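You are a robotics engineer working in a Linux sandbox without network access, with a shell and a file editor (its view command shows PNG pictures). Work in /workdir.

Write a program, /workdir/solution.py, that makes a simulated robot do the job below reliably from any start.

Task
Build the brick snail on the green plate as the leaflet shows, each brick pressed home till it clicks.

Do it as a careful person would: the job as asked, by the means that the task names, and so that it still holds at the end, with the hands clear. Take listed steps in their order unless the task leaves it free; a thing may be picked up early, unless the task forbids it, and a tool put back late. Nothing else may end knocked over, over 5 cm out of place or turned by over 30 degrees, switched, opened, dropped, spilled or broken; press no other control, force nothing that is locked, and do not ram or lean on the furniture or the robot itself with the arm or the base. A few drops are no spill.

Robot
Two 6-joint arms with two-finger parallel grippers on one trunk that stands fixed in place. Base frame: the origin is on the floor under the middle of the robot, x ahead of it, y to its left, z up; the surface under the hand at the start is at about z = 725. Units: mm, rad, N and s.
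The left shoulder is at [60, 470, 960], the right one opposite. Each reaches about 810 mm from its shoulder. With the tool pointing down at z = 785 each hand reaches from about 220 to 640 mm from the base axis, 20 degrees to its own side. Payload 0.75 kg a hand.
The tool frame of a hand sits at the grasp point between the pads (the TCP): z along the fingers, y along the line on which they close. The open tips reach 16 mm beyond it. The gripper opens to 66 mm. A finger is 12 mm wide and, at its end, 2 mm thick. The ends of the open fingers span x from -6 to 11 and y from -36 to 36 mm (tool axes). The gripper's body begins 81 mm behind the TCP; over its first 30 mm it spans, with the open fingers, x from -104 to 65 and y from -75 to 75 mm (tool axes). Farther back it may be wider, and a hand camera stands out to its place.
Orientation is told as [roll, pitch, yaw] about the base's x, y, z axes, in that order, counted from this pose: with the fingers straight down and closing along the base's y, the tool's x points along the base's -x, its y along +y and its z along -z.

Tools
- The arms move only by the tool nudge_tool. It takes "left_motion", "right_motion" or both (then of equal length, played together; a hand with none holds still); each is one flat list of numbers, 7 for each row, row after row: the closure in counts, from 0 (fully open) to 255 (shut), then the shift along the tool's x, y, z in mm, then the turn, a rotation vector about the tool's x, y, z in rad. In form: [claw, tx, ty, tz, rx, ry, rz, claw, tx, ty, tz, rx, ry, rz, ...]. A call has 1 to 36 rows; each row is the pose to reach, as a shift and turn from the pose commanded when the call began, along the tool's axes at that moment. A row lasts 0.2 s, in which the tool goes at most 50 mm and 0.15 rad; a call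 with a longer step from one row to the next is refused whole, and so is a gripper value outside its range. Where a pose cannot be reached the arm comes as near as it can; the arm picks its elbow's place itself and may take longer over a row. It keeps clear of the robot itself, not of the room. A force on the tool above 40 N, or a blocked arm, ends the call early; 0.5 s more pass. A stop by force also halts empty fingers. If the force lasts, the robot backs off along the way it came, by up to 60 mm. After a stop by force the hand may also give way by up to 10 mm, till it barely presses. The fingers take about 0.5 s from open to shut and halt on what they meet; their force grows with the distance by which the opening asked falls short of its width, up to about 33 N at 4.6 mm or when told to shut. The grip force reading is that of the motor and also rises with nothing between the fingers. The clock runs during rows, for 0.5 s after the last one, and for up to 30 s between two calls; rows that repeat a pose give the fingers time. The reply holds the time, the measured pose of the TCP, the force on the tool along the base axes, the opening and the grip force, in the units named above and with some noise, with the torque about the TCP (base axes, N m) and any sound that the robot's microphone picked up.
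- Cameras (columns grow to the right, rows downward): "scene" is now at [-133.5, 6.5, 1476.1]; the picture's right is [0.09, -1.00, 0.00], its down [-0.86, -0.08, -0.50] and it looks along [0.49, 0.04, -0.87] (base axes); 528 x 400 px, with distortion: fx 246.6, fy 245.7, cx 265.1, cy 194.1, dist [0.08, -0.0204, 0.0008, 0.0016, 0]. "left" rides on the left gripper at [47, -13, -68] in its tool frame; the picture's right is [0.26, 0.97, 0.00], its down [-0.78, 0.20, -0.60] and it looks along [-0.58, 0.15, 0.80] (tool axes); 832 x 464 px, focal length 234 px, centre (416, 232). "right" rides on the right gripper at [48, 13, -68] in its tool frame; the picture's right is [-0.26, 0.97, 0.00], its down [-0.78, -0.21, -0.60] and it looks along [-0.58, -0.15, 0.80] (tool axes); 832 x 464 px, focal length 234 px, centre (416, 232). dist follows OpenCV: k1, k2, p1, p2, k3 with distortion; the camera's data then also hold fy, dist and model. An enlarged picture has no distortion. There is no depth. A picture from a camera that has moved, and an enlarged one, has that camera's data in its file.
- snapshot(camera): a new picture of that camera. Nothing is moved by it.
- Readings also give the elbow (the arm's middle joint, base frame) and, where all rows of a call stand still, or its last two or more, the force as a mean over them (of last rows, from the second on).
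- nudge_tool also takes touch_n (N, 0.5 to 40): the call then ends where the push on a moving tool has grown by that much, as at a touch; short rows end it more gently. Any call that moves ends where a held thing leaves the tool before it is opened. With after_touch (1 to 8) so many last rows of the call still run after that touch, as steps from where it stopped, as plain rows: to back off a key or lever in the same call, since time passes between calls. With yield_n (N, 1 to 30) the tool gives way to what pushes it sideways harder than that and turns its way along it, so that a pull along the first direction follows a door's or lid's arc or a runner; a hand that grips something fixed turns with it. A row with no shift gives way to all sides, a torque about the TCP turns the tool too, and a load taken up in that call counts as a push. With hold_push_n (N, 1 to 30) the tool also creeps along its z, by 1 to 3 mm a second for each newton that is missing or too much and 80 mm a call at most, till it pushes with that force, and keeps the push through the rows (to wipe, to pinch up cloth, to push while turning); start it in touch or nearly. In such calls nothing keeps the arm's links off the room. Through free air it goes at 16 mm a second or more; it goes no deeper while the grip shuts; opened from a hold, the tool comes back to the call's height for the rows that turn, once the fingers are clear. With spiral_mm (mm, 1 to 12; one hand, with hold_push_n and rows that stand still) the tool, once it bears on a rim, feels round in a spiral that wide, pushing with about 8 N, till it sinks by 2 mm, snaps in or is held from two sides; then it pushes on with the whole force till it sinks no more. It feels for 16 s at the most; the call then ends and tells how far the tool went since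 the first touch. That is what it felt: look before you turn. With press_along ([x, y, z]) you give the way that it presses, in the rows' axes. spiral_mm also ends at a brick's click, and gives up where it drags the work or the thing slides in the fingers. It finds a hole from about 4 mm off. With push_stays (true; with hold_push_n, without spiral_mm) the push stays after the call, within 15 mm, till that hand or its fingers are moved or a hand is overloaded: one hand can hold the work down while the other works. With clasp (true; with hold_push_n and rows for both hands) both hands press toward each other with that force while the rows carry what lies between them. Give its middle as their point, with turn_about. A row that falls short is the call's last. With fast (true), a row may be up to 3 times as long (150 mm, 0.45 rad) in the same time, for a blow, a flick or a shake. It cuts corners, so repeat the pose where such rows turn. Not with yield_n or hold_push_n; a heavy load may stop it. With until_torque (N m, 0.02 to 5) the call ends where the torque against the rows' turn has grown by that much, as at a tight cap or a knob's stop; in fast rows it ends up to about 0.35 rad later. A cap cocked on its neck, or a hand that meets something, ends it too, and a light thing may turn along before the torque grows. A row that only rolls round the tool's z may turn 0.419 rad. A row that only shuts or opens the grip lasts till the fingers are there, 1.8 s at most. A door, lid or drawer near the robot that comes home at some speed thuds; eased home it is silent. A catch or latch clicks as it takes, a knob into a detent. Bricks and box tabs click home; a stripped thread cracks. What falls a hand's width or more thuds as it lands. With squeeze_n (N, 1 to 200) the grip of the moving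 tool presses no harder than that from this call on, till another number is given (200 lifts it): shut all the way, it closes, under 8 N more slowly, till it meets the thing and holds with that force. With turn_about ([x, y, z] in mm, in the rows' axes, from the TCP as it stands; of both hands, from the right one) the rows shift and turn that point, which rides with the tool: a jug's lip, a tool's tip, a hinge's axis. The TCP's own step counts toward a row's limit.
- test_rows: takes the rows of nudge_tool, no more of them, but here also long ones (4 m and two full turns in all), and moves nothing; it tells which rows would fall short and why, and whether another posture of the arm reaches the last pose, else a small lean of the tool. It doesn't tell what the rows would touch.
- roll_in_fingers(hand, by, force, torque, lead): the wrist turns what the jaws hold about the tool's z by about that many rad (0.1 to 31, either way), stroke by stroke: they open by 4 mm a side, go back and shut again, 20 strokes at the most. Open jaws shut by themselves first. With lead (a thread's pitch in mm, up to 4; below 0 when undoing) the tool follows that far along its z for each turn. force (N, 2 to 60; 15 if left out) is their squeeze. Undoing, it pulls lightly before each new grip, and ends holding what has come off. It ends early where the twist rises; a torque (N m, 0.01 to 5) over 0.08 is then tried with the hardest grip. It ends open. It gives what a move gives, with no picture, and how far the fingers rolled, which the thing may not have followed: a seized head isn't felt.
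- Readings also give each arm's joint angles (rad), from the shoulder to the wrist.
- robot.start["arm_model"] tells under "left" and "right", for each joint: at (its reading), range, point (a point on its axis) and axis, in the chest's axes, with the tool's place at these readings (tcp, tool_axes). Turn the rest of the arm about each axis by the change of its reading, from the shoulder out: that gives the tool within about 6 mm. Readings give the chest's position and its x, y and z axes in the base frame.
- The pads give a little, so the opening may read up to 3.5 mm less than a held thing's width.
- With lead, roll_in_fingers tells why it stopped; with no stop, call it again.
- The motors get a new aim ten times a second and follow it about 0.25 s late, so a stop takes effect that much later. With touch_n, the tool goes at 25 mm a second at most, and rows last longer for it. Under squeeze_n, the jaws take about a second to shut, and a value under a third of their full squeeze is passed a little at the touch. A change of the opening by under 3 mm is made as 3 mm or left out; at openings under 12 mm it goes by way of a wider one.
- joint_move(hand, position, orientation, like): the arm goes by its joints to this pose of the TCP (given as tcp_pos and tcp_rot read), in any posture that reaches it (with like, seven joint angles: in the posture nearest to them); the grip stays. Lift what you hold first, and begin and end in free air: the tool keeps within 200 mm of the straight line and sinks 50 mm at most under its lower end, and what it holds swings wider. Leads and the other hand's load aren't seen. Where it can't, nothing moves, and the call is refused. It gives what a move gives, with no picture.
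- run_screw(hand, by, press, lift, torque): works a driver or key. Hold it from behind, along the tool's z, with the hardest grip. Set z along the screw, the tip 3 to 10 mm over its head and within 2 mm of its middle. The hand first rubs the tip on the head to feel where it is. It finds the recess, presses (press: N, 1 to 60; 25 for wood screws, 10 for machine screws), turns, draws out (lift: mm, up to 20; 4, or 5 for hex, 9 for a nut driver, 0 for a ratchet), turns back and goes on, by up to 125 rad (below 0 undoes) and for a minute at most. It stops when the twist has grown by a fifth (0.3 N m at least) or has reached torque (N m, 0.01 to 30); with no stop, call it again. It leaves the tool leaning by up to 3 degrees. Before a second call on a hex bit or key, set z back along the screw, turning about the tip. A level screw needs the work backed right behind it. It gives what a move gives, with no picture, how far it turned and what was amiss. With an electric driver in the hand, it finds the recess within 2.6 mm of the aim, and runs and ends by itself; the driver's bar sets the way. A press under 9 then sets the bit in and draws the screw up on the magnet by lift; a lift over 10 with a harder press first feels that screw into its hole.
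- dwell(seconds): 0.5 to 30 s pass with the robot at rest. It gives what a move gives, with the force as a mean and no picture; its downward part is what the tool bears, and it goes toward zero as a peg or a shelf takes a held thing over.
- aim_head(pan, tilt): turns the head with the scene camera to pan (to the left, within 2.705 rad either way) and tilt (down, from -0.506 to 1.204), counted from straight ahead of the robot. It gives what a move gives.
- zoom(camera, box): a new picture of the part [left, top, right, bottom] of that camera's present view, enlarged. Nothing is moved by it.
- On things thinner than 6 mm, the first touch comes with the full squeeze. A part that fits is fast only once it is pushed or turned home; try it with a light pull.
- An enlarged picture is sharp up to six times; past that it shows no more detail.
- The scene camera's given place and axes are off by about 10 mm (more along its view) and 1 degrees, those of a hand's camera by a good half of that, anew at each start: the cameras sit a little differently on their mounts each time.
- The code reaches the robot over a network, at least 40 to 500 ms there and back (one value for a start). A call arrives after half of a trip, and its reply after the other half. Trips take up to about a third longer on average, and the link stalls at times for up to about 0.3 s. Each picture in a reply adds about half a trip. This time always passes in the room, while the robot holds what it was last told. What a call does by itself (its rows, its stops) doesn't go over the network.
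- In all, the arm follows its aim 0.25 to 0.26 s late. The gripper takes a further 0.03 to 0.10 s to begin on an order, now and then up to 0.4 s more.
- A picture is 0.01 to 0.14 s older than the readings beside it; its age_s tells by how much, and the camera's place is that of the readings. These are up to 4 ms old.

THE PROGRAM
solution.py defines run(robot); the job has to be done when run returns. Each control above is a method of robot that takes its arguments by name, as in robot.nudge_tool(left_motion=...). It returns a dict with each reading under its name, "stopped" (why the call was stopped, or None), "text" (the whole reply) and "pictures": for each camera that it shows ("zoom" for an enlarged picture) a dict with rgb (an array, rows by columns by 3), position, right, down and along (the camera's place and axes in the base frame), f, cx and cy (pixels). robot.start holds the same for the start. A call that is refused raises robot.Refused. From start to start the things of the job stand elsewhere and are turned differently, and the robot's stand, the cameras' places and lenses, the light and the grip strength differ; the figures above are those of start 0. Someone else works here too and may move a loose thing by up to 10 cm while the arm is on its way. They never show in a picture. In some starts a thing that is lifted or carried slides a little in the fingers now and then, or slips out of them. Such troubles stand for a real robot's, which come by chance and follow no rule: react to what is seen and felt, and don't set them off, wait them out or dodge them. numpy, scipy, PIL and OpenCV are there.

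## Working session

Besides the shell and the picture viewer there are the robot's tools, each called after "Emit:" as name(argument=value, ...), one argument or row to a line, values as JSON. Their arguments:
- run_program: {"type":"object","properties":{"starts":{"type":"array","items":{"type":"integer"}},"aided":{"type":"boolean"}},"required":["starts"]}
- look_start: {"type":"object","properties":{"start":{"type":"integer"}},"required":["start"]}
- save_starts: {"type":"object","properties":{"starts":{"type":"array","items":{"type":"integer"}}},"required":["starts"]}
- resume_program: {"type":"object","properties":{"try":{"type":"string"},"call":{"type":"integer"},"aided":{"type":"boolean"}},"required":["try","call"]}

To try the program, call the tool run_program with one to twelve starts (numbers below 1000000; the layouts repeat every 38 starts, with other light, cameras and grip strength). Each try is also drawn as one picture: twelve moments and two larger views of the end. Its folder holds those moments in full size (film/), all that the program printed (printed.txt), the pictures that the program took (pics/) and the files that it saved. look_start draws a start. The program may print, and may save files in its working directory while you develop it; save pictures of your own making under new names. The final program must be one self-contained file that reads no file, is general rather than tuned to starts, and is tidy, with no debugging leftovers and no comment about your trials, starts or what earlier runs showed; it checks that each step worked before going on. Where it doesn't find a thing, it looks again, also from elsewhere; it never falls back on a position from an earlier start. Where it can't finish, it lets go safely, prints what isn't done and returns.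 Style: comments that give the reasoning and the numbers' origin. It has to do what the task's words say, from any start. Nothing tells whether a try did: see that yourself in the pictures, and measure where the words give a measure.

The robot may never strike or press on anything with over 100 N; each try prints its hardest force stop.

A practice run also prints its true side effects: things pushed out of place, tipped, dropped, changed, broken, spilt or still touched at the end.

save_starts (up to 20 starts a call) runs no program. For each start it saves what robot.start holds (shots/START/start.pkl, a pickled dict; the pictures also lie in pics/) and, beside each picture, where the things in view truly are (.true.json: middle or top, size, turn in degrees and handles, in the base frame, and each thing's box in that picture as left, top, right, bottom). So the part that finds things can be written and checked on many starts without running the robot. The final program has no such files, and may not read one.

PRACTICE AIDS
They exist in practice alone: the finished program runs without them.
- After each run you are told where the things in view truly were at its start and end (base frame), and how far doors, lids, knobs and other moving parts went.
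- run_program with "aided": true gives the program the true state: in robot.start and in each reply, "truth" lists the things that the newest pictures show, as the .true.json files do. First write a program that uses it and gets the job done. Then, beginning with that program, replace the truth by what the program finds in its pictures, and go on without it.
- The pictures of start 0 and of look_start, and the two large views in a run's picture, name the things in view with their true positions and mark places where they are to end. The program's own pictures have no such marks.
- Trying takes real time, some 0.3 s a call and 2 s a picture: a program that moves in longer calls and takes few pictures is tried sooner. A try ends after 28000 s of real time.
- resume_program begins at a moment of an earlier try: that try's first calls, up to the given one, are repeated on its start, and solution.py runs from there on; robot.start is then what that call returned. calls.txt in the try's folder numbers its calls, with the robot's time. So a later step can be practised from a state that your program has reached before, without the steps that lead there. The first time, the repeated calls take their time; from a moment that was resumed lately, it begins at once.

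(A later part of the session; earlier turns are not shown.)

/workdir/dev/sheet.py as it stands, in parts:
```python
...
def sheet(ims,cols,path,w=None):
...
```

```bash
cd /workdir; cat dev/vis.py
```

```text
import numpy as np, cv2
from scipy.spatial import ConvexHull
from base import T_, inv, rv, rvec, Rz
cv2.setNumThreads(1)
PITCH, BRICK_H, PLATE_H, STUD_H, STUD_R, STUD_HOLE = 16.0, 19.2, 6.4, 4.3, 4.7, 2.9
GAP=0.2

def apply(T, P):
    return P @ T[:3, :3].T + T[:3, 3]

def circle(r, z, n, centre=(0, 0)):
    a = (np.arange(n) + 0.5) * 2 * np.pi / n
    out = np.c_[np.cos(a), np.sin(a), np.zeros(n)]
    return out * r + [centre[0], centre[1], z], np.c_[-out[:, 1], out[:, 0], np.zeros(n)], out

class Shape:
    def __init__(self, corners, studs=(), top=0.0, step=1.5, ring=16, round_r=None):
        self.corners = np.array(corners, float)
        self.top = top
        self.studs = np.array(studs, float).reshape(-1, 2)
        hull = ConvexHull(self.corners)
        self.planes = np.unique(hull.equations.round(5) + 0.0, axis=0)
        self.round_r=round_r
        rows = []
        up = np.array([0, 0, 1.0])
        def add(P, D, n1, n2, kind):
            rows.append(np.c_[P, *(np.broadcast_to(v, P.shape) for v in (D, n1, n2)), np.full(len(P), kind)])
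        if round_r:
            P, D, N = circle(round_r, top, 40); add(P, D, N, up, 0)
            P, D, N = circle(round_r, 0, 40); add(P, D, N, -up, 0)
        else:
            on = np.abs(self.corners @ self.planes[:, :3].T + self.planes[:, 3]) < 1e-2
            for i in range(len(self.planes)):
                for j in range(i):
                    ends = self.corners[on[:, i] & on[:, j]]
                    if len(ends) == 2:
                        d = ends[1] - ends[0]
                        n = max(2, int(np.linalg.norm(d) / step))
                        add(ends[0] + np.outer((np.arange(n) + 0.5) / n, d), d / np.linalg.norm(d),
                            self.planes[i, :3], self.planes[j, :3], 0)
        for c in self.studs:
            P, D, N = circle(STUD_R, top + STUD_H, ring, c); add(P, D, up, up, 1)
            P, D, N = circle(STUD_HOLE, top + STUD_H, ring*3//4, c); add(P, D, up, up, 2)
        e = np.vstack(rows)
        self.P, self.D, self.n1, self.n2, self.kind = e[:, :3], e[:, 3:6], e[:, 6:9], e[:, 9:12], e[:, 12]

    def edges(self, eye):
        v = eye - self.P
        v /= np.linalg.norm(v, axis=1)[:, None]
        a, b = (v * self.n1).sum(1), (v * self.n2).sum(1)
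        seen = np.maximum(a, b) > 0.03
        P, D, kind = self.P[seen], self.D[seen], self.kind[seen]
        if self.round_r:
            d = np.hypot(*eye[:2])
            if d > 1.5 * self.round_r:
                z = np.arange(1, self.top, 1.5)
                for s in (1, -1):
                    t = np.arctan2(eye[1], eye[0]) + s * np.arccos(self.round_r / d)
                    P = np.r_[P, np.c_[0 * z + self.round_r * np.cos(t), 0 * z + self.round_r * np.sin(t), z]]
                    D = np.r_[D, np.tile([0, 0, 1.0], (len(z), 1))]
                    kind = np.r_[kind, 0 * z]
        if len(self.studs):
            body = np.flatnonzero((kind == 0) & (P[:, 2] > self.top - 0.1))
            ray = (eye - P[body]) / (eye[2] - P[body, 2:3])
            hid = np.zeros(len(body), bool)
            for h in (STUD_H * 0.6, STUD_H):
                at = (P[body] + ray * h)[:, None, :2]
                hid |= (np.linalg.norm(at - self.studs, axis=2) < STUD_R + 0.3).any(1)
            keep = np.ones(len(P), bool); keep[body[hid]] = False
            P, D, kind = P[keep], D[keep], kind[keep]
        return P, D, kind

    def hides(self, eye, P, grow=0.0):
        n, d = self.planes[:, :3], self.planes[:, 3] - grow
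        a, b = P @ n.T + d, eye @ n.T + d
        with np.errstate(divide='ignore', invalid='ignore'):
            t = a / (a - b)
        enter = np.where((a > 0) & (b <= 0), t, 0).max(1)
        leave = np.where((a <= 0) & (b > 0), t, 1).min(1)
        return (enter < leave - 1e-4) & ~((a > 0) & (b > 0)).any(1)

def block(nx, ny, h, studs=True, **kw):
    x, y = nx * PITCH / 2 - GAP, ny * PITCH / 2 - GAP
    grid = [((i - (nx - 1) / 2) * PITCH, (j - (ny - 1) / 2) * PITCH) for i in range(nx) for j in range(ny)]
    return Shape([(a * x, b * y, z) for a in (-1, 1) for b in (-1, 1) for z in (0, h)], grid if studs else (), h, **kw)

LIP=7.2
def slope():
    e = PITCH - GAP
    side = [(-e, 0), (e, 0), (e, LIP), (0, BRICK_H), (-e, BRICK_H)]
    return Shape([(x, y, z) for x, z in side for y in (-e, e)], [(-8, -8), (-8, 8)], BRICK_H)

def round_brick():
    r = PITCH / 2 - GAP
    return Shape(np.r_[circle(r, 0, 16)[0], circle(r, BRICK_H, 16)[0]], [(0, 0)], BRICK_H, round_r=r)

def shapes():
    return dict(plate=block(10, 6, PLATE_H, step=2.5, ring=12), long=block(4, 2, BRICK_H), square=block(2, 2, BRICK_H),
              tile=block(2, 2, PLATE_H, studs=False), slope=slope(), round=round_brick())
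SHAPES=shapes()

class View:
    def __init__(self, pic):
        self.rgb = pic['rgb']
        self.f, self.c = pic['f'], np.array([pic['cx'], pic['cy']]) - 0.5
        U, _, V = np.linalg.svd(np.c_[pic['right'], pic['down'], pic['along']])
        self.T = T_(U @ V, pic['position'])
        self.size = np.array(self.rgb.shape[1::-1])
        self.tone = cv2.GaussianBlur(self.rgb.astype(np.float32), (0, 0), 0.8)
        self.blockers = []
    def project(self, P):
        return P[..., :2] / np.maximum(P[..., 2:], 1) * self.f + self.c
    def ray(self, uv):
        uv = np.asarray(uv, float)
        return np.concatenate([(uv - self.c) / self.f, np.ones(uv.shape[:-1] + (1,))], -1)

def visible(view, parts, X, others=()):
    """Edge points of the parts [(shape, pose in the model)] at pose X in the camera: points and tangents in the model's frame."""
    eye = inv(X)[:3, 3]
    out = []
    for k, (shape, A) in enumerate(parts):
        P, D, kind = shape.edges(apply(inv(A), eye))
        out.append(np.c_[apply(A, P), D @ A[:3, :3].T, kind, np.full(len(P), k)])
    e = np.vstack(out)
    Pc = apply(X, e[:, :3])
    uv = view.project(Pc)
    e = e[(Pc[:, 2] > 15) & (uv > 3).all(1) & (uv < view.size - 4).all(1)]
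    if len(parts) > 1:
        for k, (shape, A) in enumerate(parts):
            B = inv(A)
            e = e[(e[:, 7] == k) | ~shape.hides(apply(B, eye), apply(B, e[:, :3]), -0.05)]
    for shape, Y, grow in list(view.blockers) + list(others):
        B = inv(Y)
        e = e[~shape.hides(B[:3, 3], apply(B @ X, e[:, :3]), grow)]
    return e

def twist(x):
    return T_(rv(x[3:]), x[:3])
def untwist(T):
    return np.r_[T[:3, 3], rvec(T[:3, :3])]

def probe(view, e, X, reach):
    Pc, Dc = apply(X, e[:, :3]), e[:, 3:6] @ X[:3, :3].T
    uv = view.project(Pc)
    t = view.project(Pc + 0.1 * Dc) - uv
    t /= np.linalg.norm(t, axis=1)[:, None] + 1e-9
    n = np.c_[-t[:, 1], t[:, 0]]
    s = np.arange(-reach - 2, reach + 3)
    prof = 0
    for along in (-1, 0, 1):
        at = (uv[:, None] + n[:, None] * s[None, :, None] + t[:, None] * along).astype(np.float32)
        prof = prof + cv2.remap(view.tone, at[..., 0], at[..., 1], cv2.INTER_LINEAR, borderMode=cv2.BORDER_REPLICATE) / 3
    g = np.linalg.norm(prof[:, 2:] - prof[:, :-2], axis=2) / 2
    l, m, r = g[:, :-2], g[:, 1:-1], g[:, 2:]
    peak = (m >= l) & (m > r)
    where = s[2:-2] + np.clip(0.5 * (l - r) / np.minimum(l - 2 * m + r, -1e-9), -0.5, 0.5)
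    contrast = m / (prof[:, 2:-2].mean(2) + 30)
    strength = np.where(peak, contrast ** 2 / (contrast ** 2 + 0.04 ** 2), 0)
    gr = (np.c_[n, -(n * Pc[:, :2]).sum(1) / Pc[:, 2]] * (view.f / Pc[:, 2:])) @ X[:3, :3]
    return where, strength, np.c_[gr, np.cross(e[:, :3], gr)]

class Fit: pass

def fit(view, parts, X, sigma, spreads=(2.0, 1.0, 0.5, 0.3), prior=None, others=(), kinds=None):
    """spreads in mm"""
    prior = X if prior is None else prior
    W = np.diag(1 / np.asarray(sigma, float) ** 2)
    out = Fit(); out.X, out.score, out.count, out.info = X, 0.0, 0, np.zeros((6,6))
    for spread in spreads:
        e = visible(view, parts, X, others)
        if kinds is not None: e = e[np.isin(e[:, 6], kinds)]
        if len(e) < 12:
            return out
        scale = view.f / np.median(apply(X, e[:, :3])[:, 2])
        px = max(0.6, spread * scale)
        where, strength, Jac = probe(view, e, X, int(np.ceil(2.5 * px)) + 1)
        x, off = np.zeros(6), untwist(inv(prior) @ X)
        for _ in range(5):
            d = where - (Jac @ x)[:, None]
            w = strength * np.exp(-0.5 * (d / px) ** 2)
            total = w.sum(1)
            aim = (w * where).sum(1) / (total + 1e-9)
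            trust = total / (total + 0.15)
            H = (Jac.T * trust) @ Jac / (4 * px) ** 2
            x = np.linalg.solve(H + W, (Jac.T * trust) @ aim / (4 * px) ** 2 - W @ off)
        X = X @ twist(x)
    out.X, out.e, out.hit, out.info = X, e, w.max(1), H
    out.score, out.count = float(out.hit.mean()), len(e)
    out.res = (aim - Jac @ x) / scale; out.trust=trust; out.J=Jac
    return out

def draw(view, parts, X, img=None, col=(0, 0, 255), others=(), k=1):
    img = cv2.resize(view.rgb, None, fx=k, fy=k, interpolation=cv2.INTER_CUBIC) if img is None else img
    e = visible(view, parts, X, others)
    for p in (view.project(apply(X, e[:, :3])) + 0.5) * k - 0.5:
        cv2.circle(img, (int(p[0] * 8), int(p[1] * 8)), 6, col, -1, cv2.LINE_AA, 3)
    return img

def flat_view(view, X, z, half, scale):
    """The picture laid out on the plane z of the frame X, +-half mm."""
    n = int(half * scale)
    A = np.array([[1 / scale, 0, -n / scale], [0, 1 / scale, -n / scale], [0, 0, z], [0, 0, 1]])
    K = np.array([[view.f, 0, view.c[0]], [0, view.f, view.c[1]], [0, 0, 1]])
    H = K @ (X @ A)[:3]
    def warp(img, **kw):
        return cv2.warpPerspective(img, H, (2 * n + 1, 2 * n + 1), flags=cv2.INTER_LINEAR | cv2.WARP_INVERSE_MAP, **kw)
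    return warp, n

def free_mask(view):
    m = np.ones(view.rgb.shape[:2], np.uint8)
    for shape, Y, grow in view.blockers:
        pts = view.project(apply(Y, shape.corners))
        hull = cv2.convexHull(np.clip(pts, -5000, 5000).astype(np.int32))
        cv2.fillConvexPoly(m, hull, 0)
        cv2.polylines(m, [hull], True, 0, 7)
    return m

def search(view, parts, X, reach, yaws, colour=None, blur=0.8, keep=3, others=()):
    top = max(s.top + A[2, 3] for s, A in parts[:1])
    radius = max(np.linalg.norm(apply(A, s.corners)[:, :2], axis=1).max() for s, A in parts)
    eye = inv(X)[:3, 3]
    scale = float(np.clip(view.f / np.linalg.norm(eye), 0.8, 1.6 / blur))
    pad = radius + 6 + 25 * np.hypot(*eye[:2]) / (eye[2] - top)
    warp, n = flat_view(view, X, top, pad + reach, scale)
    m = int(pad * scale)
    tone = cv2.GaussianBlur(np.log(warp(view.tone, borderMode=cv2.BORDER_REPLICATE) + 30), (0, 0), 0.6)
    free = cv2.erode(warp(free_mask(view)), np.ones((3, 3), np.uint8)).astype(np.float32)
    gx, gy = (cv2.Sobel(tone, -1, *d, ksize=3, scale=1 / 8) for d in ((1, 0), (0, 1)))
    xx, yy, xy = (gx * gx).sum(2), (gy * gy).sum(2), (gx * gy).sum(2)
    field = np.dstack([xx - yy, 2 * xy]) * (free / (xx + yy + 0.04 ** 2))[..., None]
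    field = cv2.GaussianBlur(field, (0, 0), blur * scale * 0.6)
    tint = None if colour is None else (warp(colour) * 2 - 1) * free
    found = []
    def onto(P):
        return (eye + (P - eye) * ((top - eye[2]) / (P[:, 2:] - eye[2])))[:, :2] * scale + m
    for yaw in yaws:
        Z = T_(Rz(yaw))
        e = visible(view, parts, X @ Z, others)
        if len(e) < 12: continue
        P, D = apply(Z, e[:, :3]), e[:, 3:6] @ Z[:3, :3].T
        uv = onto(P)
        t = onto(P + 0.1 * D) - uv
        a = 2 * np.arctan2(t[:, 1], t[:, 0])
        ij = np.clip(uv.round().astype(int), 0, 2 * m)
        pattern = np.zeros((2 * m + 1, 2 * m + 1, 2), np.float32)
        np.add.at(pattern, (ij[:, 1], ij[:, 0]), -np.c_[np.cos(a), np.sin(a)] / len(e))
        score = cv2.matchTemplate(field, pattern, cv2.TM_CCORR)
        if tint is not None:
            body = np.zeros(pattern.shape[:2], np.uint8)
            for s, A in parts:
                cv2.fillConvexPoly(body, cv2.convexHull(onto(apply(Z @ A, s.corners)).round().astype(np.int32)), 1)
            k = 2 * int(4 * scale) + 1
            rim = cv2.dilate(body, np.ones((k, k), np.uint8)) - body
            score += 0.25 * cv2.matchTemplate(tint, (body / body.sum() - rim / rim.sum()).astype(np.float32), cv2.TM_CCORR)
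        _, best, _, at = cv2.minMaxLoc(score)
        found.append((best, X @ T_(Rz(yaw), [*((np.array(at) - (n - m)) / scale), 0])))
    found.sort(key=lambda c: -c[0])
    return found[:keep]

def finger(side):
    tip = [(x, y, 16) for x in (-4.8, 4.8) for y in (0, 1.5)]
    root = [(-15.7, 3.1, -14), (15.7, 3.1, -14), (11, 15.1, -14), (-11, 15.1, -14)]
    return Shape(np.array(tip + root) * [1, side, 1])

def finger_bulk(side):
    """what may hide things"""
    tip = [(x, y, 16) for x in (-4.8, 4.8) for y in (0, 1.5)]
    root = [(-26, 6, -42), (26, 6, -42), (17, 28, -42), (-17, 28, -42)]
    return Shape(np.array(tip + root) * [1, side, 1])

class Outline:
    def __init__(self, side):
        line = np.array([(11, 15.1, -14), (4.8, 1.5, 16), (4.8, 0, 16), (-4.8, 0, 16), (-15.7, 3.1, -14)]) * [1, side, 1]
        P, D = [], []
        for a, b, lo, hi, n in ((0, 1, 0.3, 0.97, 24), (2, 3, 0.08, 0.92, 16), (3, 4, 0.03, 1, 24)):
            d = line[b] - line[a]
            P.append(line[a] + np.outer(np.linspace(lo, hi, n), d)); D.append(np.tile(d / np.linalg.norm(d), (n, 1)))
        self.P, self.D = np.vstack(P), np.vstack(D)
    def edges(self, eye): return self.P, self.D, np.zeros(len(self.P))
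    def hides(self, eye, P, grow=0): return np.zeros(len(P), bool)
OUTLINE={s:Outline(s) for s in (1,-1)}
BULK={s:finger_bulk(s) for s in (1,-1)}

def find_mount(view, M, width):
    """M: camera in tool, as stated"""
    grey = view.rgb.max(2).astype(np.float32)
    level = np.percentile(grey, 75)
    dark = View.__new__(View); dark.__dict__.update(view.__dict__); dark.blockers=[]
    dark.tone = cv2.GaussianBlur(np.dstack([200 * np.clip(grey / level, 0.2, 0.65)] * 3), (0, 0), 0.8)
    parts = [(OUTLINE[s], T_(p=(0, s * width / 2, 0))) for s in (1, -1)]
    X = inv(M)
    f = fit(dark, parts, X, [15, 15, 15, .003, .003, .003], (8, 6, 4, 2, 1, .5, .3))
    f = fit(view, parts, f.X, [15, 15, 15, .01, .01, .01], (.4, .3, .3),prior=X)
    return inv(f.X), f.score

def block_fingers(view, M, width):
    B=inv(M)
    view.blockers=[(BULK[s], B@T_(p=(0,s*width/2,0)), 0.7) for s in (1,-1)]

def green_of(rgb):
    c=rgb.astype(np.float32); return np.clip((c[...,1]-c[...,0])/(c[...,1]+20)*10,0,1)

def find_plate(v,X,parts,reach=30):
    green=green_of(v.rgb)
    best=None
    for sc,Y in search(v,parts,X,reach,np.radians(np.arange(-9,10,3)),green,blur=1.5,keep=2):
        for way in (0,1):
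            if way: Y=fit(v,parts,Y,[10,10,10,.07,.07,.07],(4,3,2,1),kinds=[0]).X
            f=fit(v,parts,Y,[10,10,10,.07,.07,.07],(2,1.5,1,1,.5,.3,.3))
            if best is None or f.score>best.score: best=f
    return best

def hue_masks(rgb):
    c = cv2.GaussianBlur(rgb.astype(np.float32), (0, 0), 0.8)
    r, g, b = c[..., 0], c[..., 1], c[..., 2]
    sat = (r - b) / (r + 10)
    hue = (g - b) / np.maximum(r - b, 1)
    up = lambda v, lo, hi: np.clip((v - lo) / (hi - lo), 0, 1)
    level = np.percentile(c.max(2), 70)
    return dict(yellow=up(sat, 0.5, 0.7) * up(hue, 0.45, 0.55), orange=up(sat, 0.4, 0.6) * up(hue, 0.12, 0.2) * up(hue, 0.55, 0.45),
                red=up(sat, 0.25, 0.45) * up(hue, 0.2, 0.12), black=up(c.max(2) / level, 0.5, 0.3))
KIND={'yellow two-by-four brick':('long','yellow'),'red two-by-four brick':('long','red'),'orange two-by-two sloped brick':('slope','orange'),
 'red two-by-two building tile':('tile','red'),'yellow two-by-two brick':('square','yellow'),'black round brick':('round','black')}
```

```bash
cd /workdir; cat dev/exp1.py; cat solution.py; cat dev/sheet.py; ls runs/006_start1 runs/006_start1/pics
```

```text
from core import *
I=np.eye(4)
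def truthT(t): return T_(Rz(np.radians(t['yaw'])),[*t['centre'][:2],t['foot_top_z'][0]])
def setup(robot):
    rig=Rig(robot); L,R=rig.arms['left'],rig.arms['right']
    L.go(down([300,480,1000],0)); R.go(down([300,-480,1000],0))
    rig.call('aim_head',pan=0,tilt=0.95); rig.picture('scene',None); rig.TR=rig.truth
    rig.W=truthT([t for t in rig.TR if 'plate' in t['name']][0])
    rig.parts=[(SHAPES['plate'],I)]
    return rig
def calibrate(rig,a):
    W=rig.W; P=W[:3,3]+[0,0,120]; d=P[:2]-a.shoulder[:2]; n=np.linalg.norm(d); P[:2]=a.shoulder[:2]+d*min(1,540/n)
    a.go(down(P,np.arctan2(d[1],d[0])))
    v=a.look(); a.mount,sc=find_mount(v,a.stated,a.width); v=a.look()
    f=find_plate(v,inv(v.T)@W,rig.parts); a.learn(f.X,W,[8,8,1,.005,.005,.02])
    print('calib',a.name,round(sc,2),round(f.score,2),fmt(inv(a.stated)@a.mount),a.offset)
def grip_T(tipz,flip=0,x=0,pitch=0):
    return T_(Rz(flip),(x,0,tipz))@T_(R0@rv([0,pitch,0]))@T_(p=(0,0,-16))
def pick(rig,a,B,kind,col,G,**kw):
    parts=[(SHAPES[kind],I)]
    a.claw=0
    a.go(up(B@G,110),up(B@G,45))
    v=a.look(apply(B,np.array([0,0,15.])),55)
    c=search(v,parts,inv(v.T)@B,20,np.radians(np.arange(-6,7,3)) if kind!='round' else [0],hue_masks(v.rgb)[col],blur=1.2,keep=1)
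    f=fit(v,parts,c[0][1],[8,8,4,.02,.02,.1],(1.5,1,.7,.5,.3,.2,.2))
    print('pick look',round(f.score,2),fmt(inv(B)@v.T@f.X)); B=v.T@f.X
    a.go(up(B@G,12),step=20); a.settle(B@G,tol=1.5,ztol=1.0,rtol=0.02)
    H=inv(a.pose)@B
    r=a.grip(0,**kw); print('grip',a.width,r[a.name+'_finger_force'],fmt(inv(B@G)@a.pose),a.force)
    a.go(up(a.pose,50),step=20)
    v=a.look([*apply(a.pose@inv(G),np.array([0,0,12.]))],50)
    c=search(v,parts,inv(a.mount)@inv(G),6,[0],hue_masks(v.rgb)[col],blur=1,keep=1)
    f=fit(v,parts,c[0][1],[4,2,3,.03,.1,.03],(1.5,1,.7,.5,.3,.2,.2)); H=a.mount@f.X
    print('in hand',round(f.score,2),fmt(G@H),a.width); save_img(f'hand{rig.n}.png',draw(v,parts,f.X))
    return H
def look_place(rig,a,H,kind,A,first=False):
    v=a.look(); parts=[(SHAPES[kind],I)]
    f=fit(v,parts,inv(a.mount)@H,[2,2,2,.03,.05,.03],(1,.7,.5,.3,.3)); H2=a.mount@f.X
    v.blockers.append((SHAPES[kind],f.X,2.5))
    X=inv(v.T)@rig.W
    if first:
        c=search(v,rig.parts,X,12,np.radians([-2,0,2]),None,blur=1,keep=1); X=c[0][1]
    g=fit(v,rig.parts,X,[5,5,5,.03,.03,.03],(2,1.5,1,.7,.5,.3,.3)); W=v.T@g.X
    rel=inv(g.X@A)@f.X
    print('  look',rig.n,round(f.score,2),round(g.score,2),g.count,'slip',fmt(inv(H)@H2),'plate',fmt(inv(rig.W)@W),'REL',fmt(rel)); rig.W=W
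    img=draw(v,rig.parts,g.X); v.blockers.pop(); save_img(f'place{rig.n}.png',draw(v,parts,f.X,img,(255,0,255)))
    return H2,rel
def approach(rig,a,H,kind,A,off=(0,0,0,0,0,0),gap=7):
    G=lambda h: rig.W@A@T_(p=(0,0,h))@twist(np.array(off,float))@inv(H)
    a.go(up(a.pose,30),G(70),G(30))
    H,rel=look_place(rig,a,H,kind,A,True)
    a.go(G(gap+8),step=15); a.settle(G(gap))
    H,rel=look_place(rig,a,H,kind,A)
    return H
def report(rig,a,r):
    print('  after',round(r['clock'],1),'F',a.force,r[a.name+'_ft_torque'],'w',a.width)
import sys; sys.path.insert(0,'/workdir/dev')
from exp1 import *
def run(robot):
    rig=setup(robot); a=rig.arms['right']; calibrate(rig,a)
    B=truthT([t for t in rig.TR if 'yellow two-by-four' in t['name']][0])
    H=pick(rig,a,B,'long','yellow',grip_T(7,np.pi))
    A=T_(p=(-32,0,6.4))
    if abs(wrap(split((rig.W@A@inv(H))[:3,:3])[1]-0.9))>1.6: A=A@T_(Rz(np.pi))
    H=approach(rig,a,H,'long',A)
    t=rig.r['clock']
    r=a.send([[255,0,0,0,0,0,0]]*3,hold_push_n=20,spiral_mm=4); report(rig,a,r); print(t,r['text']); print([k for k in r if not k.startswith(('left','right'))])
    H,rel=look_place(rig,a,H,'long',A)
    r=a.grip(42); report(rig,a,r)
    H,rel=look_place(rig,a,H,'long',A)
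    a.go(up(a.pose,50))
    a.look(); print([t for t in rig.truth if 'plate' in t['name'] or 'four' in t['name']])
    rig.save()
    print('done')
import numpy as np, cv2
def sheet(ims,cols,path,w=None):
    h0=max(i.shape[0] for i in ims); w0=max(i.shape[1] for i in ims)
    rows=(len(ims)+cols-1)//cols
    o=np.zeros((rows*h0,cols*w0,3),np.uint8)
    for k,i in enumerate(ims):
        if i.ndim==2: i=np.dstack([i]*3)
        o[(k//cols)*h0:(k//cols)*h0+i.shape[0],(k%cols)*w0:(k%cols)*w0+i.shape[1]]=i
    if w: o=cv2.resize(o,(w,int(o.shape[0]*w/o.shape[1])),interpolation=cv2.INTER_AREA)
    cv2.imwrite(path,o[...,::-1])
runs/006_start1:
calls.txt
film
film.png
hand15.png
log.pkl
pics
place17.png
place24.png
place26.png
place28.png
printed.txt
solution.py

runs/006_start1/pics:
000_left.json
000_left.png
000_right.json
000_right.png
000_scene.json
000_scene.png
005_scene.json
005_scene.png
007_right.json
007_right.png
008_right.json
008_right.png
011_zoom.json
011_zoom.png
019_zoom.json
019_zoom.png
022_right.json
022_right.png
030_right.json
030_right.png
033_right.json
033_right.png
035_right.json
035_right.png
038_right.json
038_right.png
```

```bash
cd /workdir; cat runs/006_start1/printed.txt; cat runs/006_start1/calls.txt | cut -c1-200; python3 -c "
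import sys; sys.path.insert(0,'dev')
from sheet import *
ims=[cv2.imread(f'runs/006_start1/pics/{n}_right.png')[...,::-1] for n in ('022','030','033','035')]
sheet(ims,2,'pics/a.png')
"
```

```text
calib right 0.93 0.64 [ 2.2  1.6  5.9 -0.1 -0.1  0.1] [-0.01  -0.005  0.003  0.035  0.016 -0.024]
pick look 0.81 [-7.8 -4.4 -0.4  0.2  0.  -0. ]
     settle 1 [-0.7  0.6 -1.3] [ 0.  -0.2 -0.1]
     settle 2 [-0.2  0.8 -0.5] [0.3 0.  0.5]
grip 30.4 26.6 [-0.7 -0.1  0.5  0.1 -0.3 -0.7] [-0.9 -0.1 -1. ]
in hand 0.8 [ 1.1  0.1  0.5  0.4 -0.1 -0.3] 30.4
  look 17 0.77 0.7 509 slip [ 0.1 -0.2  0.3 -0.1 -0.1 -0.1] plate [-3.6  2.6  0.3  0.3  0.3 -0.1] REL [-5.7  3.2 29.1  0.3  0.6 -0.3]
     settle 1 [ 0.9  1.7 -0.8] [-0.  -0.   0.1]
     settle 2 [-0.3  0.6 -2.6] [ 0.1 -0.1  0. ]
     settle 3 [-0.6  0.2 -1.9] [ 0.1  0.  -0. ]
     settle 4 [-0.2 -2.6 -1.6] [-0.4  0.2  0.1]
  look 24 0.79 0.62 671 slip [ 0.1  0.1  0.1  0.1 -0.1  0. ] plate [ 0.3 -0.6 -0.1  0.1 -0.1  0.1] REL [-1.3 -1.2  7.7  0.2 -0.1  0. ]
  TEXT 25 ['the right tool went since the first touch: [-9.3, 4.5, -0.4]']
  after 60.6 F [-4.3 -9.5 11.4] [-0.09, -0.18, -0.06] w 30.4
42.4 clock: 60.6
left_tcp_pos: [297.7, 479.7, 999.4]
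left_tcp_rot: [-0.018, 0.003, 0.0]
left_wrist_force: [4.8, 0.4, 0.0]
left_mean force: [5.01, 0.1, -0.21]
left_ft_torque: [0.04, -0.14, 0.05]
left_gripper_width: 65.9
left_finger_force: 0.0
left_joint angles: [-0.056, -0.375, 0.0, 2.154, 0.017, 1.368, -0.059]
left_elbow: [4.9, 467.2, 1260.9]
right_tcp_pos: [279.6, 7.7, 757.1]
right_tcp_rot: [0.082, -0.032, -0.419]
right_wrist_force: [-4.3, -9.5, 11.4]
right_mean force: [-0.04, -0.19, 9.49]
right_ft_torque: [-0.09, -0.18, -0.06]
right_gripper_width: 30.4
right_finger_force: 26.6
right_joint angles: [1.152, 0.817, 0.0, 1.339, -0.04, 0.904, 1.592]
right_elbow: [166.1, -233.0, 1122.0]
right joints allow a turn about the tool's z of: [1.396, -4.538]
the right tool went since the first touch: [-9.3, 4.5, -0.4]
chest position: [0.0, -0.0, 959.9]
chest axes: [[1.0, 0.0, 0.0001], [0.0, 1.0, 0.0001], [-0.0001, -0.0001, 1.0]]
head pan, tilt: [0.0, 0.949]
['stopped', 'text', 'clock', 'the right tool went since the first touch', 'chest position', 'chest axes', 'head pan, tilt', 'truth', 'pictures']
  look 26 0.78 0.21 659 slip [ 0.   0.   0.3  0.3 -0.2  0.1] plate [ 0.1  0.7 -2.4  0.3 -0.1  0.6] REL [  8.8 -13.4   7.1  -2.4  -0.2  -1.3]
  after 63.8 F [ 0.2 -0.1  1.1] [-0.15, 0.0, 0.03] w 42.6
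  look 28 0.79 0.23 836 slip [-0.1 -0.2 -0.3  1.9  0.1  0.2] plate [-0.1 -0.5 -3.3 -0.   0.9 -0.9] REL [  9.1 -13.5   9.5  -0.5   0.8  -0.3]
[{'name': 'green base plate', 'centre': [303.0, -4.0, 730.0], 'size': [160.0, 96.0, 11.0], 'yaw': -24.0, 'tilt': 0, 'foot_top_z': [725.0, 736.0]}, {'name': 'yellow two-by-four brick', 'centre': [278.0, -2.0, 747.0], 'size': [64.0, 32.0, 23.0], 'yaw': 156.0, 'tilt': 0, 'foot_top_z': [736.0, 759.0]}, {'name': 'yellow two-by-four brick', 'centre': [409.0, 371.0, 737.0], 'size': [64.0, 32.0, 23.0], 'yaw': -45.0, 'tilt': 0, 'foot_top_z': [725.0, 748.0]}, {'name': 'red two-by-four brick', 'centre': [311.0, 379.0, 737.0], 'size': [64.0, 32.0, 23.0], 'yaw': -23.0, 'tilt': 0, 'foot_top_z': [725.0, 748.0]}]
done
1 3.2 s nudge_tool
2 6.5 s nudge_tool
3 8.1 s aim_head
4 8.6 s snapshot
5 12.9 s nudge_tool
6 13.4 s snapshot
7 14.2 s snapshot
8 17.8 s nudge_tool
9 18.4 s zoom
10 20.3 s nudge_tool
11 21.7 s nudge_tool
12 23.3 s nudge_tool
13 24.9 s nudge_tool
14 26.7 s nudge_tool
15 27.2 s zoom
16 32.8 s nudge_tool
17 33.3 s snapshot
18 35.2 s nudge_tool
19 36.7 s nudge_tool
20 38.2 s nudge_tool
21 39.6 s nudge_tool
22 41.0 s nudge_tool
23 42.4 s nudge_tool
24 43.0 s snapshot
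25 60.6 s nudge_tool
26 61.1 s snapshot
27 63.8 s nudge_tool
28 64.3 s snapshot
29 66.3 s nudge_tool
30 66.8 s snapshot
```

View /workdir/pics/a.png

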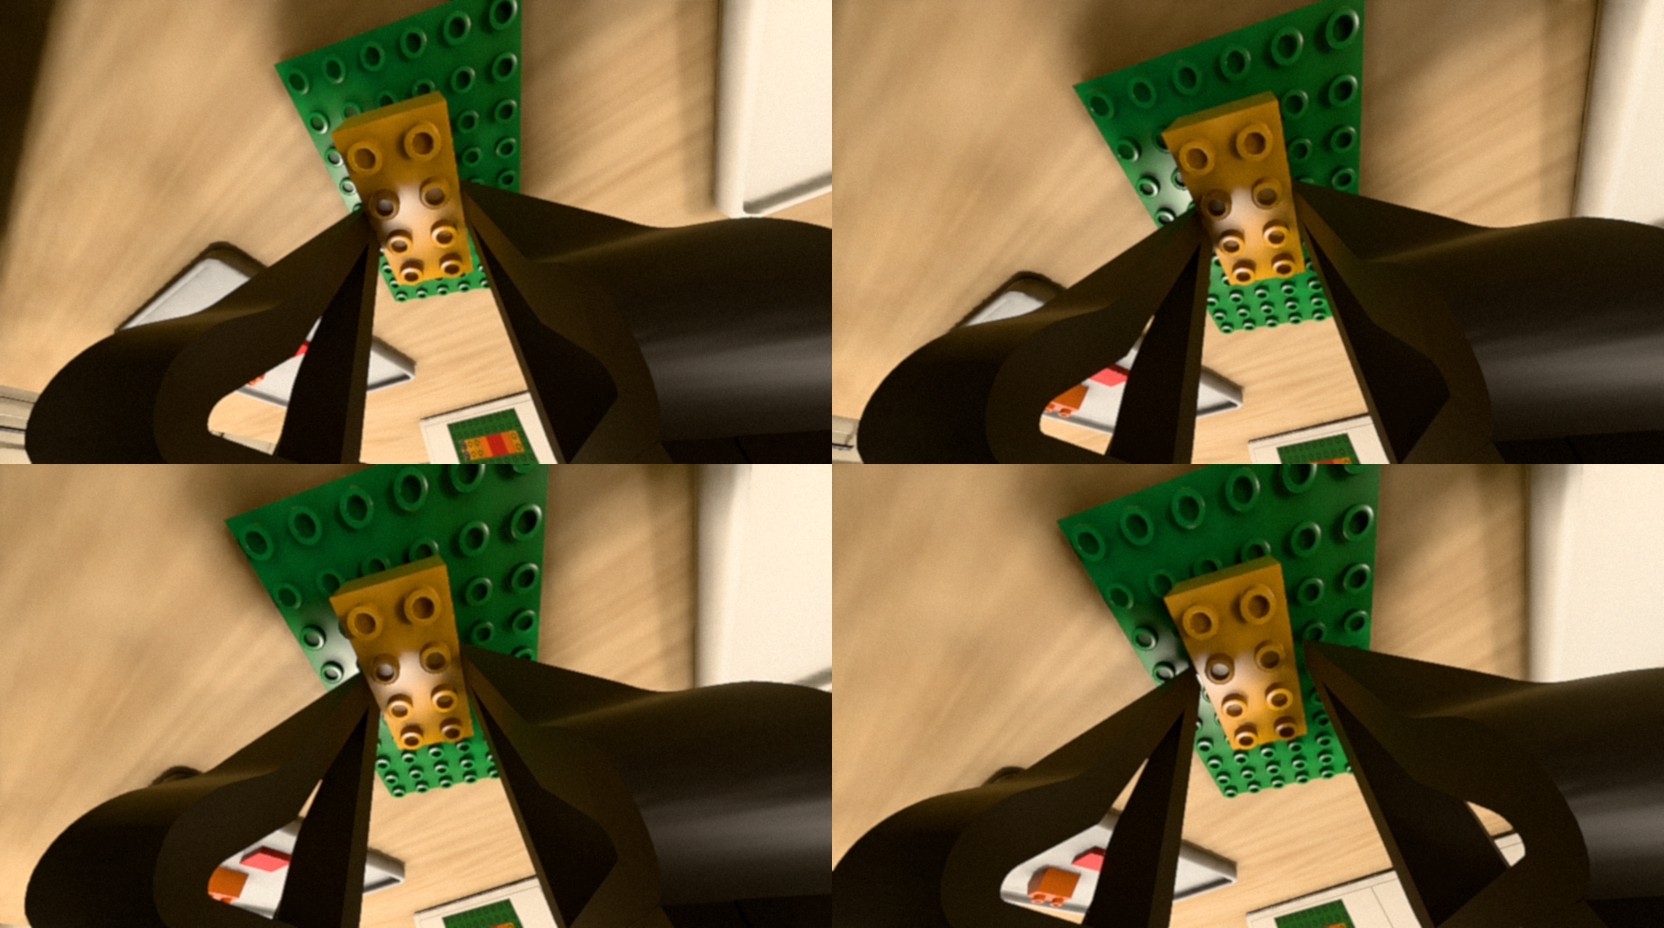

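```bash
cd /workdir; python3 -c "
import pickle,numpy as np
np.set_printoptions(suppress=True,linewidth=220,precision=1,formatter={'float':lambda x:'%6.1f'%x})
for s in (1,7,18):
    L=pickle.load(open(f'runs/006_start{s}/log.pkl','rb'))
    print(s)
    for e in L[2:]:
        c0=e['q0']-e['lag0']
        print(e['n'],'want',np.clip((e['want']-e['q0'])*1e3,-99,99),'dcmd',np.clip((e['cmd']-c0)*1e3,-99,99),'got',np.clip((e['q']-e['q0'])*1e3,-99,99),'q-cmd',(e['q']-e['cmd'])*1e3)
"
```

```text
1
14 want [  99.0   99.0  -99.0  -12.0  -99.0   53.7] dcmd [  99.0   99.0  -99.0  -12.0  -99.0   49.7] got [  99.0   99.0  -99.0  -22.1  -99.0   55.6] q-cmd [   0.0   -3.7    9.0   -7.1   -2.3    3.9]
8 want [ -99.0  -99.0   99.0  -28.4  -99.0  -99.0] dcmd [ -99.0  -99.0   99.0  -34.4  -99.0  -99.0] got [ -99.0  -99.0   99.0  -36.2  -99.0  -99.0] q-cmd [   6.7  -14.4    0.6   -4.7   -7.0   12.0]
2 want [  24.7   97.7    0.8    0.0  -99.0   26.4] dcmd [  29.7   99.0   -2.6    0.0  -99.0   30.4] got [  25.9   99.0    2.3   -3.4  -99.0   30.4] q-cmd [  -1.3  -12.6    5.5   -6.4   -3.3    2.0]
1 want [   0.0   33.4   -1.7    1.9  -29.3   -3.5] dcmd [   0.0   36.8   -1.7    1.9  -36.6   -3.6] got [   3.1   36.5    0.3   -3.0  -36.7    6.5] q-cmd [   1.8  -12.9    6.1   -7.9   -3.4   12.0]
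1 want [  -4.3   -3.1   -2.1    4.9    7.4  -10.0] dcmd [  -5.0  -32.0   -2.1    4.9    8.0  -10.0] got [  -5.1   -2.1   -0.9   13.8    1.6  -27.1] q-cmd [   1.6   17.0    5.1    5.9   -9.8  -15.1]
3 want [   0.0  -99.0  -10.2    0.0   99.0    0.0] dcmd [   0.0  -99.0  -10.2    0.0   99.0    0.0] got [   0.2  -99.0   -8.5    3.2   99.0    4.4] q-cmd [   1.8   18.2    5.7    6.2   -1.9    2.4]
20 want [  99.0   99.0  -99.0   -1.3   99.0   99.0] dcmd [  99.0   99.0  -99.0   -1.3   99.0   99.0] got [  99.0   99.0  -99.0  -12.6   99.0   99.0] q-cmd [  -2.2  -15.8   -1.6   -8.3    3.0    8.9]
2 want [   6.7   32.2   -8.9   13.1  -28.6   -5.7] dcmd [   6.9   32.4  -14.5   13.1  -29.6   -5.7] got [   6.0   32.4   -3.7   10.0  -29.1   -4.0] q-cmd [  -3.1  -15.8    9.2   -6.0    3.5    3.7]
1 want [   0.0   15.5   -5.0    3.1  -15.4   -1.7] dcmd [   0.0   15.6   -5.0    3.1  -15.8   -1.7] got [   0.8   22.6  -16.2    2.4  -11.3   -2.3] q-cmd [  -1.7   -8.9   -7.3   -3.7    8.1    1.4]
1 want [   0.0   -7.1   11.3    0.0   -4.1    0.0] dcmd [   0.0  -32.0   11.3    0.0   -4.1    0.0] got [   1.2   -2.1   11.6   -0.2  -11.4    1.6] q-cmd [  -0.5   21.0   -3.7   -3.2   -3.3    2.9]
1 want [  -1.3   -5.0    0.0    0.0    7.3    0.0] dcmd [  -4.3   -5.0    0.0    0.0    8.0    0.0] got [  -0.6   -2.8    2.9    2.4   -0.0   -0.9] q-cmd [   3.2   18.2   -0.8   -0.6  -11.4    1.1]
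1 want [   0.0   -2.2   -3.2   -1.6    7.4    0.0] dcmd [   0.0   -2.2   -8.0   -5.1    7.4    0.0] got [  -2.2   -1.2    1.0   -2.5   10.0   -2.8] q-cmd [   0.3   17.0    8.2    2.0   -1.4   -1.7]
1 want [   1.5    0.0   -4.2    0.0   -2.6    2.7] dcmd [   4.3    0.0   -4.2    0.0   -8.0    3.1] got [   0.4   -0.2   -8.7   -2.1    0.8    1.3] q-cmd [  -3.5   15.8   -0.4   -0.0    7.4   -3.4]
2 want [   0.0  -91.2  -13.7    0.0   99.0    0.0] dcmd [   0.0  -91.4  -18.1    0.0   99.0    0.0] got [   1.6  -38.2   -8.3    2.4   99.0    0.5] q-cmd [  -0.9   69.0    9.4    2.3   -8.8   -1.5]
7
13 want [  99.0   99.0  -99.0   -6.2  -99.0   48.3] dcmd [  99.0   99.0  -99.0   -6.2  -99.0   44.3] got [  99.0   99.0  -99.0  -21.1  -99.0   59.1] q-cmd [  -2.5  -11.3   18.8  -11.9  -11.4   12.8]
9 want [ -99.0  -99.0   99.0   85.7  -99.0  -99.0] dcmd [ -99.0  -99.0   99.0   85.7  -99.0  -99.0] got [ -99.0  -99.0   99.0   91.0  -99.0  -99.0] q-cmd [  -4.2  -13.0  -17.0    2.3   11.4  -11.9]
2 want [  -3.3   99.0   -1.3    0.0  -99.0  -12.4] dcmd [  -8.3   99.0   -9.3    0.0  -99.0  -16.4] got [  -8.5   99.0    1.9    5.3  -99.0  -15.9] q-cmd [  -2.8  -12.5    7.2    7.6    6.5   -1.5]
1 want [   5.3   34.5   -3.6   -5.3  -40.0    3.3] dcmd [   5.3   38.0   -3.6   -5.3  -40.0    3.8] got [   1.0   35.3   -2.8   -4.4  -43.8   -1.7] q-cmd [  -6.8  -15.2    4.8    3.9    0.2   -7.0]
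3 want [   0.0  -99.0   -9.2    0.0   99.0    0.0] dcmd [   0.0  -99.0   -9.2    0.0   99.0    0.0] got [   0.7  -99.0   -8.6   -2.3   99.0    2.6] q-cmd [  -1.8   15.7    4.6    0.7   -5.1    0.6]
18 want [  99.0   99.0  -99.0    6.8   99.0   99.0] dcmd [  99.0   99.0  -99.0   10.6   99.0   99.0] got [  99.0   99.0  -99.0    8.0   99.0   99.0] q-cmd [  -2.6  -12.9   -3.4   -1.8    3.8    1.9]
1 want [  -2.0   14.4   24.9    0.0  -44.1   -9.8] dcmd [  -7.0   17.5   25.4    0.0  -44.3   -9.8] got [  -3.5   15.7   24.3    0.6  -44.3   -5.5] q-cmd [   1.0  -14.7   -4.6   -1.2    3.8    6.2]
1 want [   1.6   14.5    0.0   -1.2  -16.0   -4.2] dcmd [   5.1   15.8    0.0   -5.4  -16.2   -4.2] got [   0.1   14.0    6.0    0.6  -22.4   -6.5] q-cmd [  -4.0  -16.5    2.0    4.8   -2.4   -0.3]
1 want [   1.5    0.0   -5.0   -1.8    6.4    2.3] dcmd [   1.5    0.0   -7.0   -1.8    8.0    4.0] got [  -0.4    1.4   -0.3    0.2    1.8   -0.5] q-cmd [  -4.4  -14.6    8.7    5.0   -8.6   -4.9]
1 want [   1.9    0.0   -4.7   -2.0    4.6    2.9] dcmd [   1.9    0.0   -4.7   -2.0    4.6    2.9] got [   0.2   -0.2    0.4   -0.7    1.9    0.6] q-cmd [  -4.3  -14.8    9.0    4.2   -6.7   -4.3]
1 want [   1.8    0.0   -5.0   -1.2    2.7    2.3] dcmd [   1.8    0.0   -5.0   -1.2    2.7    2.3] got [   2.5    0.2   -6.2   -0.3    5.9    1.1] q-cmd [  -1.7  -14.5    2.9    4.0   -0.8   -3.2]
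1 want [   0.0    0.0    0.0    0.0   -3.2    1.2] dcmd [   0.0    0.0    0.0    0.0   -8.0    1.2] got [   2.7    2.2   -6.1   -7.0   -0.3    6.6] q-cmd [   1.0  -12.3   -3.3   -4.0    6.9    3.4]
2 want [   0.0  -95.8  -11.6    0.0   99.0    0.0] dcmd [   0.0  -99.0  -18.8    0.0   99.0    0.0] got [   3.0  -77.0  -15.1    2.0   99.0    1.9] q-cmd [   4.0   34.8    0.4   -1.0   15.0    3.9]
18
13 want [  99.0   99.0  -99.0  -10.2  -99.0   64.2] dcmd [  99.0   99.0  -99.0  -10.2  -99.0   60.2] got [  99.0   99.0  -99.0  -16.9  -99.0   71.0] q-cmd [  -2.6    1.0   -1.6   -3.7    2.6    8.8]
9 want [ -99.0  -99.0   99.0   -8.0  -99.0  -99.0] dcmd [ -99.0  -99.0   99.0  -14.0  -99.0  -99.0] got [ -99.0  -99.0   99.0   -9.0  -99.0  -99.0] q-cmd [  -7.5   -4.2  -18.2    2.0   14.7  -13.8]
2 want [  28.3   88.1   25.0   -5.0  -99.0   44.2] dcmd [  28.3   99.0   25.0   -6.0  -99.0   44.2] got [  33.9   98.8   23.6  -11.9  -99.0   65.8] q-cmd [   3.1   -5.4   -5.4   -3.9    7.1   19.6]
1 want [  -5.6   27.1    0.0    6.4  -40.5  -21.0] dcmd [  -5.6   37.7    0.0    6.4  -40.5  -21.0] got [  -5.5   34.2    3.1   11.2  -44.8  -28.7] q-cmd [   2.6   -8.9   -0.9    1.8   -0.3   -5.7]
1 want [   0.0   -7.1   -2.0   -4.8    4.3    7.7] dcmd [   0.0  -32.0   -6.9   -6.0    8.0    7.7] got [   0.8    0.3   -0.5   -3.5    1.3    1.9] q-cmd [   3.3   23.4    5.4    4.3   -7.0   -7.8]
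1 want [   0.0   -7.4   -1.4   -1.3    3.0    5.8] dcmd [   0.0   -7.4   -1.4   -1.3    3.0    5.8] got [   1.3   -0.4   -0.4   -7.9    0.8   17.1] q-cmd [   3.8   22.9    5.0   -3.6   -6.1    9.3]
1 want [  -2.2   -6.9    0.0    6.6    2.1  -11.3] dcmd [  -2.2   -6.9    0.0    6.6    2.1  -11.3] got [  -3.6   -9.2    0.3    9.8    6.1  -24.2] q-cmd [   1.0   13.7    4.3    0.2   -0.0  -10.9]
3 want [   0.0  -99.0  -11.4    1.4   99.0   -1.6] dcmd [   0.0  -99.0  -11.4    4.5   99.0   -5.6] got [   0.3  -99.0  -10.3   -0.7   99.0   -3.9] q-cmd [   1.4   20.8    5.1   -5.1   -3.3   -0.3]
12 want [  99.0   99.0  -99.0    6.3   99.0   99.0] dcmd [  99.0   99.0  -99.0    6.3   99.0   99.0] got [  99.0   99.0  -99.0    2.2   99.0   99.0] q-cmd [  -2.1  -18.2   13.3   -7.1   -5.5   -5.6]
1 want [   4.4   32.8  -21.5    7.4  -19.7   11.7] dcmd [   4.8   32.8  -21.5    7.4  -27.7   11.7] got [   3.9   37.7  -21.4   10.0  -14.2    9.2] q-cmd [  -2.9  -11.0    4.1   -0.3    9.5   -4.5]
1 want [   0.0    9.7    0.0   -2.6  -20.7    2.4] dcmd [   0.0   14.7    0.0   -6.0  -20.7    2.4] got [   0.9   19.0   -6.3   -1.9  -19.5    7.0] q-cmd [  -1.6   -6.7   -2.3    3.7    5.2    2.6]
1 want [   0.0   -9.3    6.6    0.0    0.0   -4.6] dcmd [   0.0  -32.0    8.4    0.0    0.0   -4.6] got [   0.3   -0.1    0.7   -1.7   -7.5   -0.8] q-cmd [  -1.3   25.2   -9.9    1.3   -3.5    5.8]
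1 want [   0.0   -9.2    5.9    0.0    6.3   -3.8] dcmd [   0.0   -9.2    5.9    0.0    6.8   -3.8] got [   0.2   -4.3    8.6   -1.0    1.0   -0.3] q-cmd [  -1.0   20.9   -1.3    0.3   -9.3    5.5]
1 want [   0.0   -4.9   -2.7    2.0    5.3   -3.5] dcmd [   0.0   -4.9   -8.0    5.3    5.3   -3.5] got [   0.7   -3.4    0.4    5.2    9.2   -7.9] q-cmd [  -0.3   17.4    7.1    0.2   -0.2   -2.4]
1 want [  -1.7   -1.4   -3.1   -3.2   -3.8    4.4] dcmd [  -4.6   -1.4   -3.1   -6.0   -8.0    4.4] got [  -1.3   -5.8    0.5   -5.8  -12.9    5.6] q-cmd [   2.9   11.6    7.6    0.4   -5.1   -0.9]
2 want [   0.0  -87.6  -14.7    0.0   99.0    0.0] dcmd [   0.0  -92.0  -14.7    0.0   99.0    0.0] got [   0.3  -39.9   -5.7    2.5   99.0   -1.1] q-cmd [   2.8   63.7   13.0    2.9   -2.0   -1.9]
```

```bash
cd /workdir; for r in 003_start0 004_start1 005_start1; do echo "== $r"; cat runs/$r/solution.py | head -60; done; sed -n 1,80p runs/005_start1/printed.txt | cut -c1-200
```

```text
== 003_start0
import numpy as np, pickle, time, os
from scipy.spatial.transform import Rotation as Rot
R0=np.diag([-1.,1,-1])
def pose(r,h):
    return np.array(r[h+'_tcp_pos']), Rot.from_euler('xyz',r[h+'_tcp_rot']).as_matrix()@R0
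LOG=[]
def run(robot):
    print(os.getcwd(), os.listdir('.'), os.path.exists('/workdir/shots'))
    r=robot.start
    T={t['name']:t for t in r['truth']}
    def go(h,p,R,claw=0,**kw):
        nonlocal r
        p0,Rc=pose(r,h)
        d=Rc.T@(p-p0); w=Rot.from_matrix(Rc.T@R).as_rotvec()
        n=int(max(1,np.ceil(np.linalg.norm(d)/30),np.ceil(np.linalg.norm(w)/0.12)))
        rows=[]
        for i in range(1,n+1): rows+=[claw,*(d*i/n),*(w*i/n)]
        rows+=rows[-7:]
        t=time.time()
        r=robot.nudge_tool(**{h+'_motion':[float(v) for v in rows]},**kw)
        print('go',np.round(p,1),'->',r[h+'_tcp_pos'],r[h+'_tcp_rot'],r[h+'_wrist_force'],r['clock'],r['stopped'],list(r['pictures']),round(time.time()-t,2))
        LOG.append(r)
    pl=T['green base plate']; c=np.array(pl['centre']); yaw=np.radians(pl['yaw']+180)
    R=Rot.from_euler('z',yaw).as_matrix()@R0
    go('right',c+[0,0,150],R)
    print(r['text'])
    go('right',c+[0,0,150],R)
    go('right',c+[0,0,90],R)
    go('right',c+[0,0,50],R)
    t=time.time()
    z=robot.zoom(camera='right',box=[208,60,624,292]); LOG.append(z)
    print(time.time()-t)
    go('right',c+[0,0,50],R,claw=130)
    go('right',c+[0,0,50],R,claw=255)
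    for k in range(4):
        r=robot.nudge_tool(right_motion=[255,1,0,0,0,0,0]*2); print(r['right_tcp_pos'],r['right_tcp_rot'],r['right_wrist_force'],r['right_joint angles'])
    for k in range(6):
        r=robot.nudge_tool(right_motion=[255,-1,0,0,0,0,0]*2); print(r['right_tcp_pos'],r['right_tcp_rot'],r['right_wrist_force'],r['right_joint angles'])
    t=time.time()
    r=robot.dwell(seconds=0.5); print(r['text'],time.time()-t)
    print(robot.test_rows(right_motion=[0,0,300,0,0,0,0]))
    pickle.dump(LOG,open('log.pkl','wb'))
== 004_start1
import sys; sys.path.insert(0,'/workdir/dev')
from base import *
def run(robot):
    t0=time.time()
    b=Bot(robot)
    b.move({'left':[down([300,480,1000],0)],'right':[down([300,-480,1000],0)]})
    b.r=robot.aim_head(pan=0,tilt=0.95)
    p=b.pic('scene',tag='scene'); TR=b.truth
    def px(X):
        d=np.array(X)-p['position']; z=d@p['along']; return np.array([p['cx']+p['f']*(d@p['right'])/z,p['cy']+p['f']*(d@p['down'])/z])
    for y in (300,0,-300):
        c=px([420,y,730]); w=p['f']*0.3
        b.pic('scene',[c[0]-w,c[1]-w*0.757,c[0]+w,c[1]+w*0.757],tag='scenezoom')
    pl=[t for t in TR if 'plate' in t['name']][0]; c=np.array(pl['centre'])
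    for h,sg in (('left',1),('right',-1)):
        sh=np.array([60,470*sg])
        def near(P,rmax=570):
            P=np.array(P,float); d=P[:2]-sh; n=np.linalg.norm(d)
            if n>rmax: P[:2]=sh+d*rmax/n
            return P
        for d,yaw in (([0,0,150],0),([0,0,80],-sg*0.8),([-30,0,120],-sg*1.5),([-70,sg*60,130],0.0),([0,0,90],sg*0.7)):
            T=down(near(c+d),yaw); b.move({h:[T,T]}); b.pic(h,tag='plate')
        for t in TR:
            if 'tray' in t['name'] or 'plate' in t['name'] or 'leaf' in t['name'] or t['centre'][1]*sg<0: continue
            yaw=np.radians((t['yaw']+90)%180-90)
            if 'round' in t['name']: yaw=0
            P=np.array(t['centre']); P[2]=830
            T=down(near(P),yaw); b.move({h:[T,T]}); b.pic(h,tag=t['name'])
            P[2]=790
            T=down(near(P),yaw); b.move({h:[T,T]}); b.pic(h,[216,20,616,243],tag=t['name'])
        T=down([300,480*sg,1000],0); b.move({h:[T]})
    b.save()
    print(time.time()-t0, t0, b.log[-2]['keys'])
== 005_start1
import sys; sys.path.insert(0,'/workdir/dev')
from base import *
def run(robot):
    t0=time.time()
    b=Bot(robot)
    b.move({'left':[down([300,480,1000],0)],'right':[down([300,-480,1000],0)]})
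    b.r=robot.aim_head(pan=0,tilt=0.95)
    p=b.pic('scene',tag='scene'); TR=b.truth
    pl=[t for t in TR if 'plate' in t['name']][0]; c=np.array(pl['centre'])
    for h,sg in (('left',1),('right',-1)):
        tr=[t for t in TR if ('white' if sg>0 else 'grey') in t['name']][0]
        P=np.array(tr['centre'])+[-30,0,0]; P[2]=800
        T=down(P,0); b.move({h:[T,T]})
        for claw in (0,70,130,190,255):
            b.claw[h]=claw; b.move({h:[T,T]}); b.pic(h,tag='finger'); b.pic(h,[276,140,556,296],tag='fingerzoom')
        b.claw[h]=0
        sh=np.array([60,470*sg])
        def near(P,rmax=560):
            P=np.array(P,float); d=P[:2]-sh; n=np.linalg.norm(d)
            if n>rmax: P[:2]=sh+d*rmax/n
            return P
        T=down(near(c+[0,0,90]),0)
        b.move({h:[T,T]})
        k=b.kin[h]; q0=k.ik(T,b.q(h))
        for j in range(6):
            for s in (1,-1):
                q=q0.copy(); q[j]+=s*0.06
                b.move({h:[k.fk(q),k.fk(q),T,T]}); b.pic(h,tag=f'play {j} {s}')
        for trial in range(4):
            q=q0+np.random.default_rng(trial).choice([-0.04,0.04],6)
            amp=np.array([0.012,0.012,0.012,0.02,0.02,0.02])
            b.move({h:[k.fk(q),k.fk(q),T,T]}); b.pic(h,tag=f'plain {trial}')
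            b.move({h:[k.fk(q0+amp*a*(-1)**i) for i,a in enumerate(np.linspace(1,0.1,10))]+[T]}); b.pic(h,tag=f'dither {trial}')
        T=down([300,480*sg,1000],0); b.move({h:[T]})
    b.save()
    print(time.time()-t0)
249.90165638923645
```

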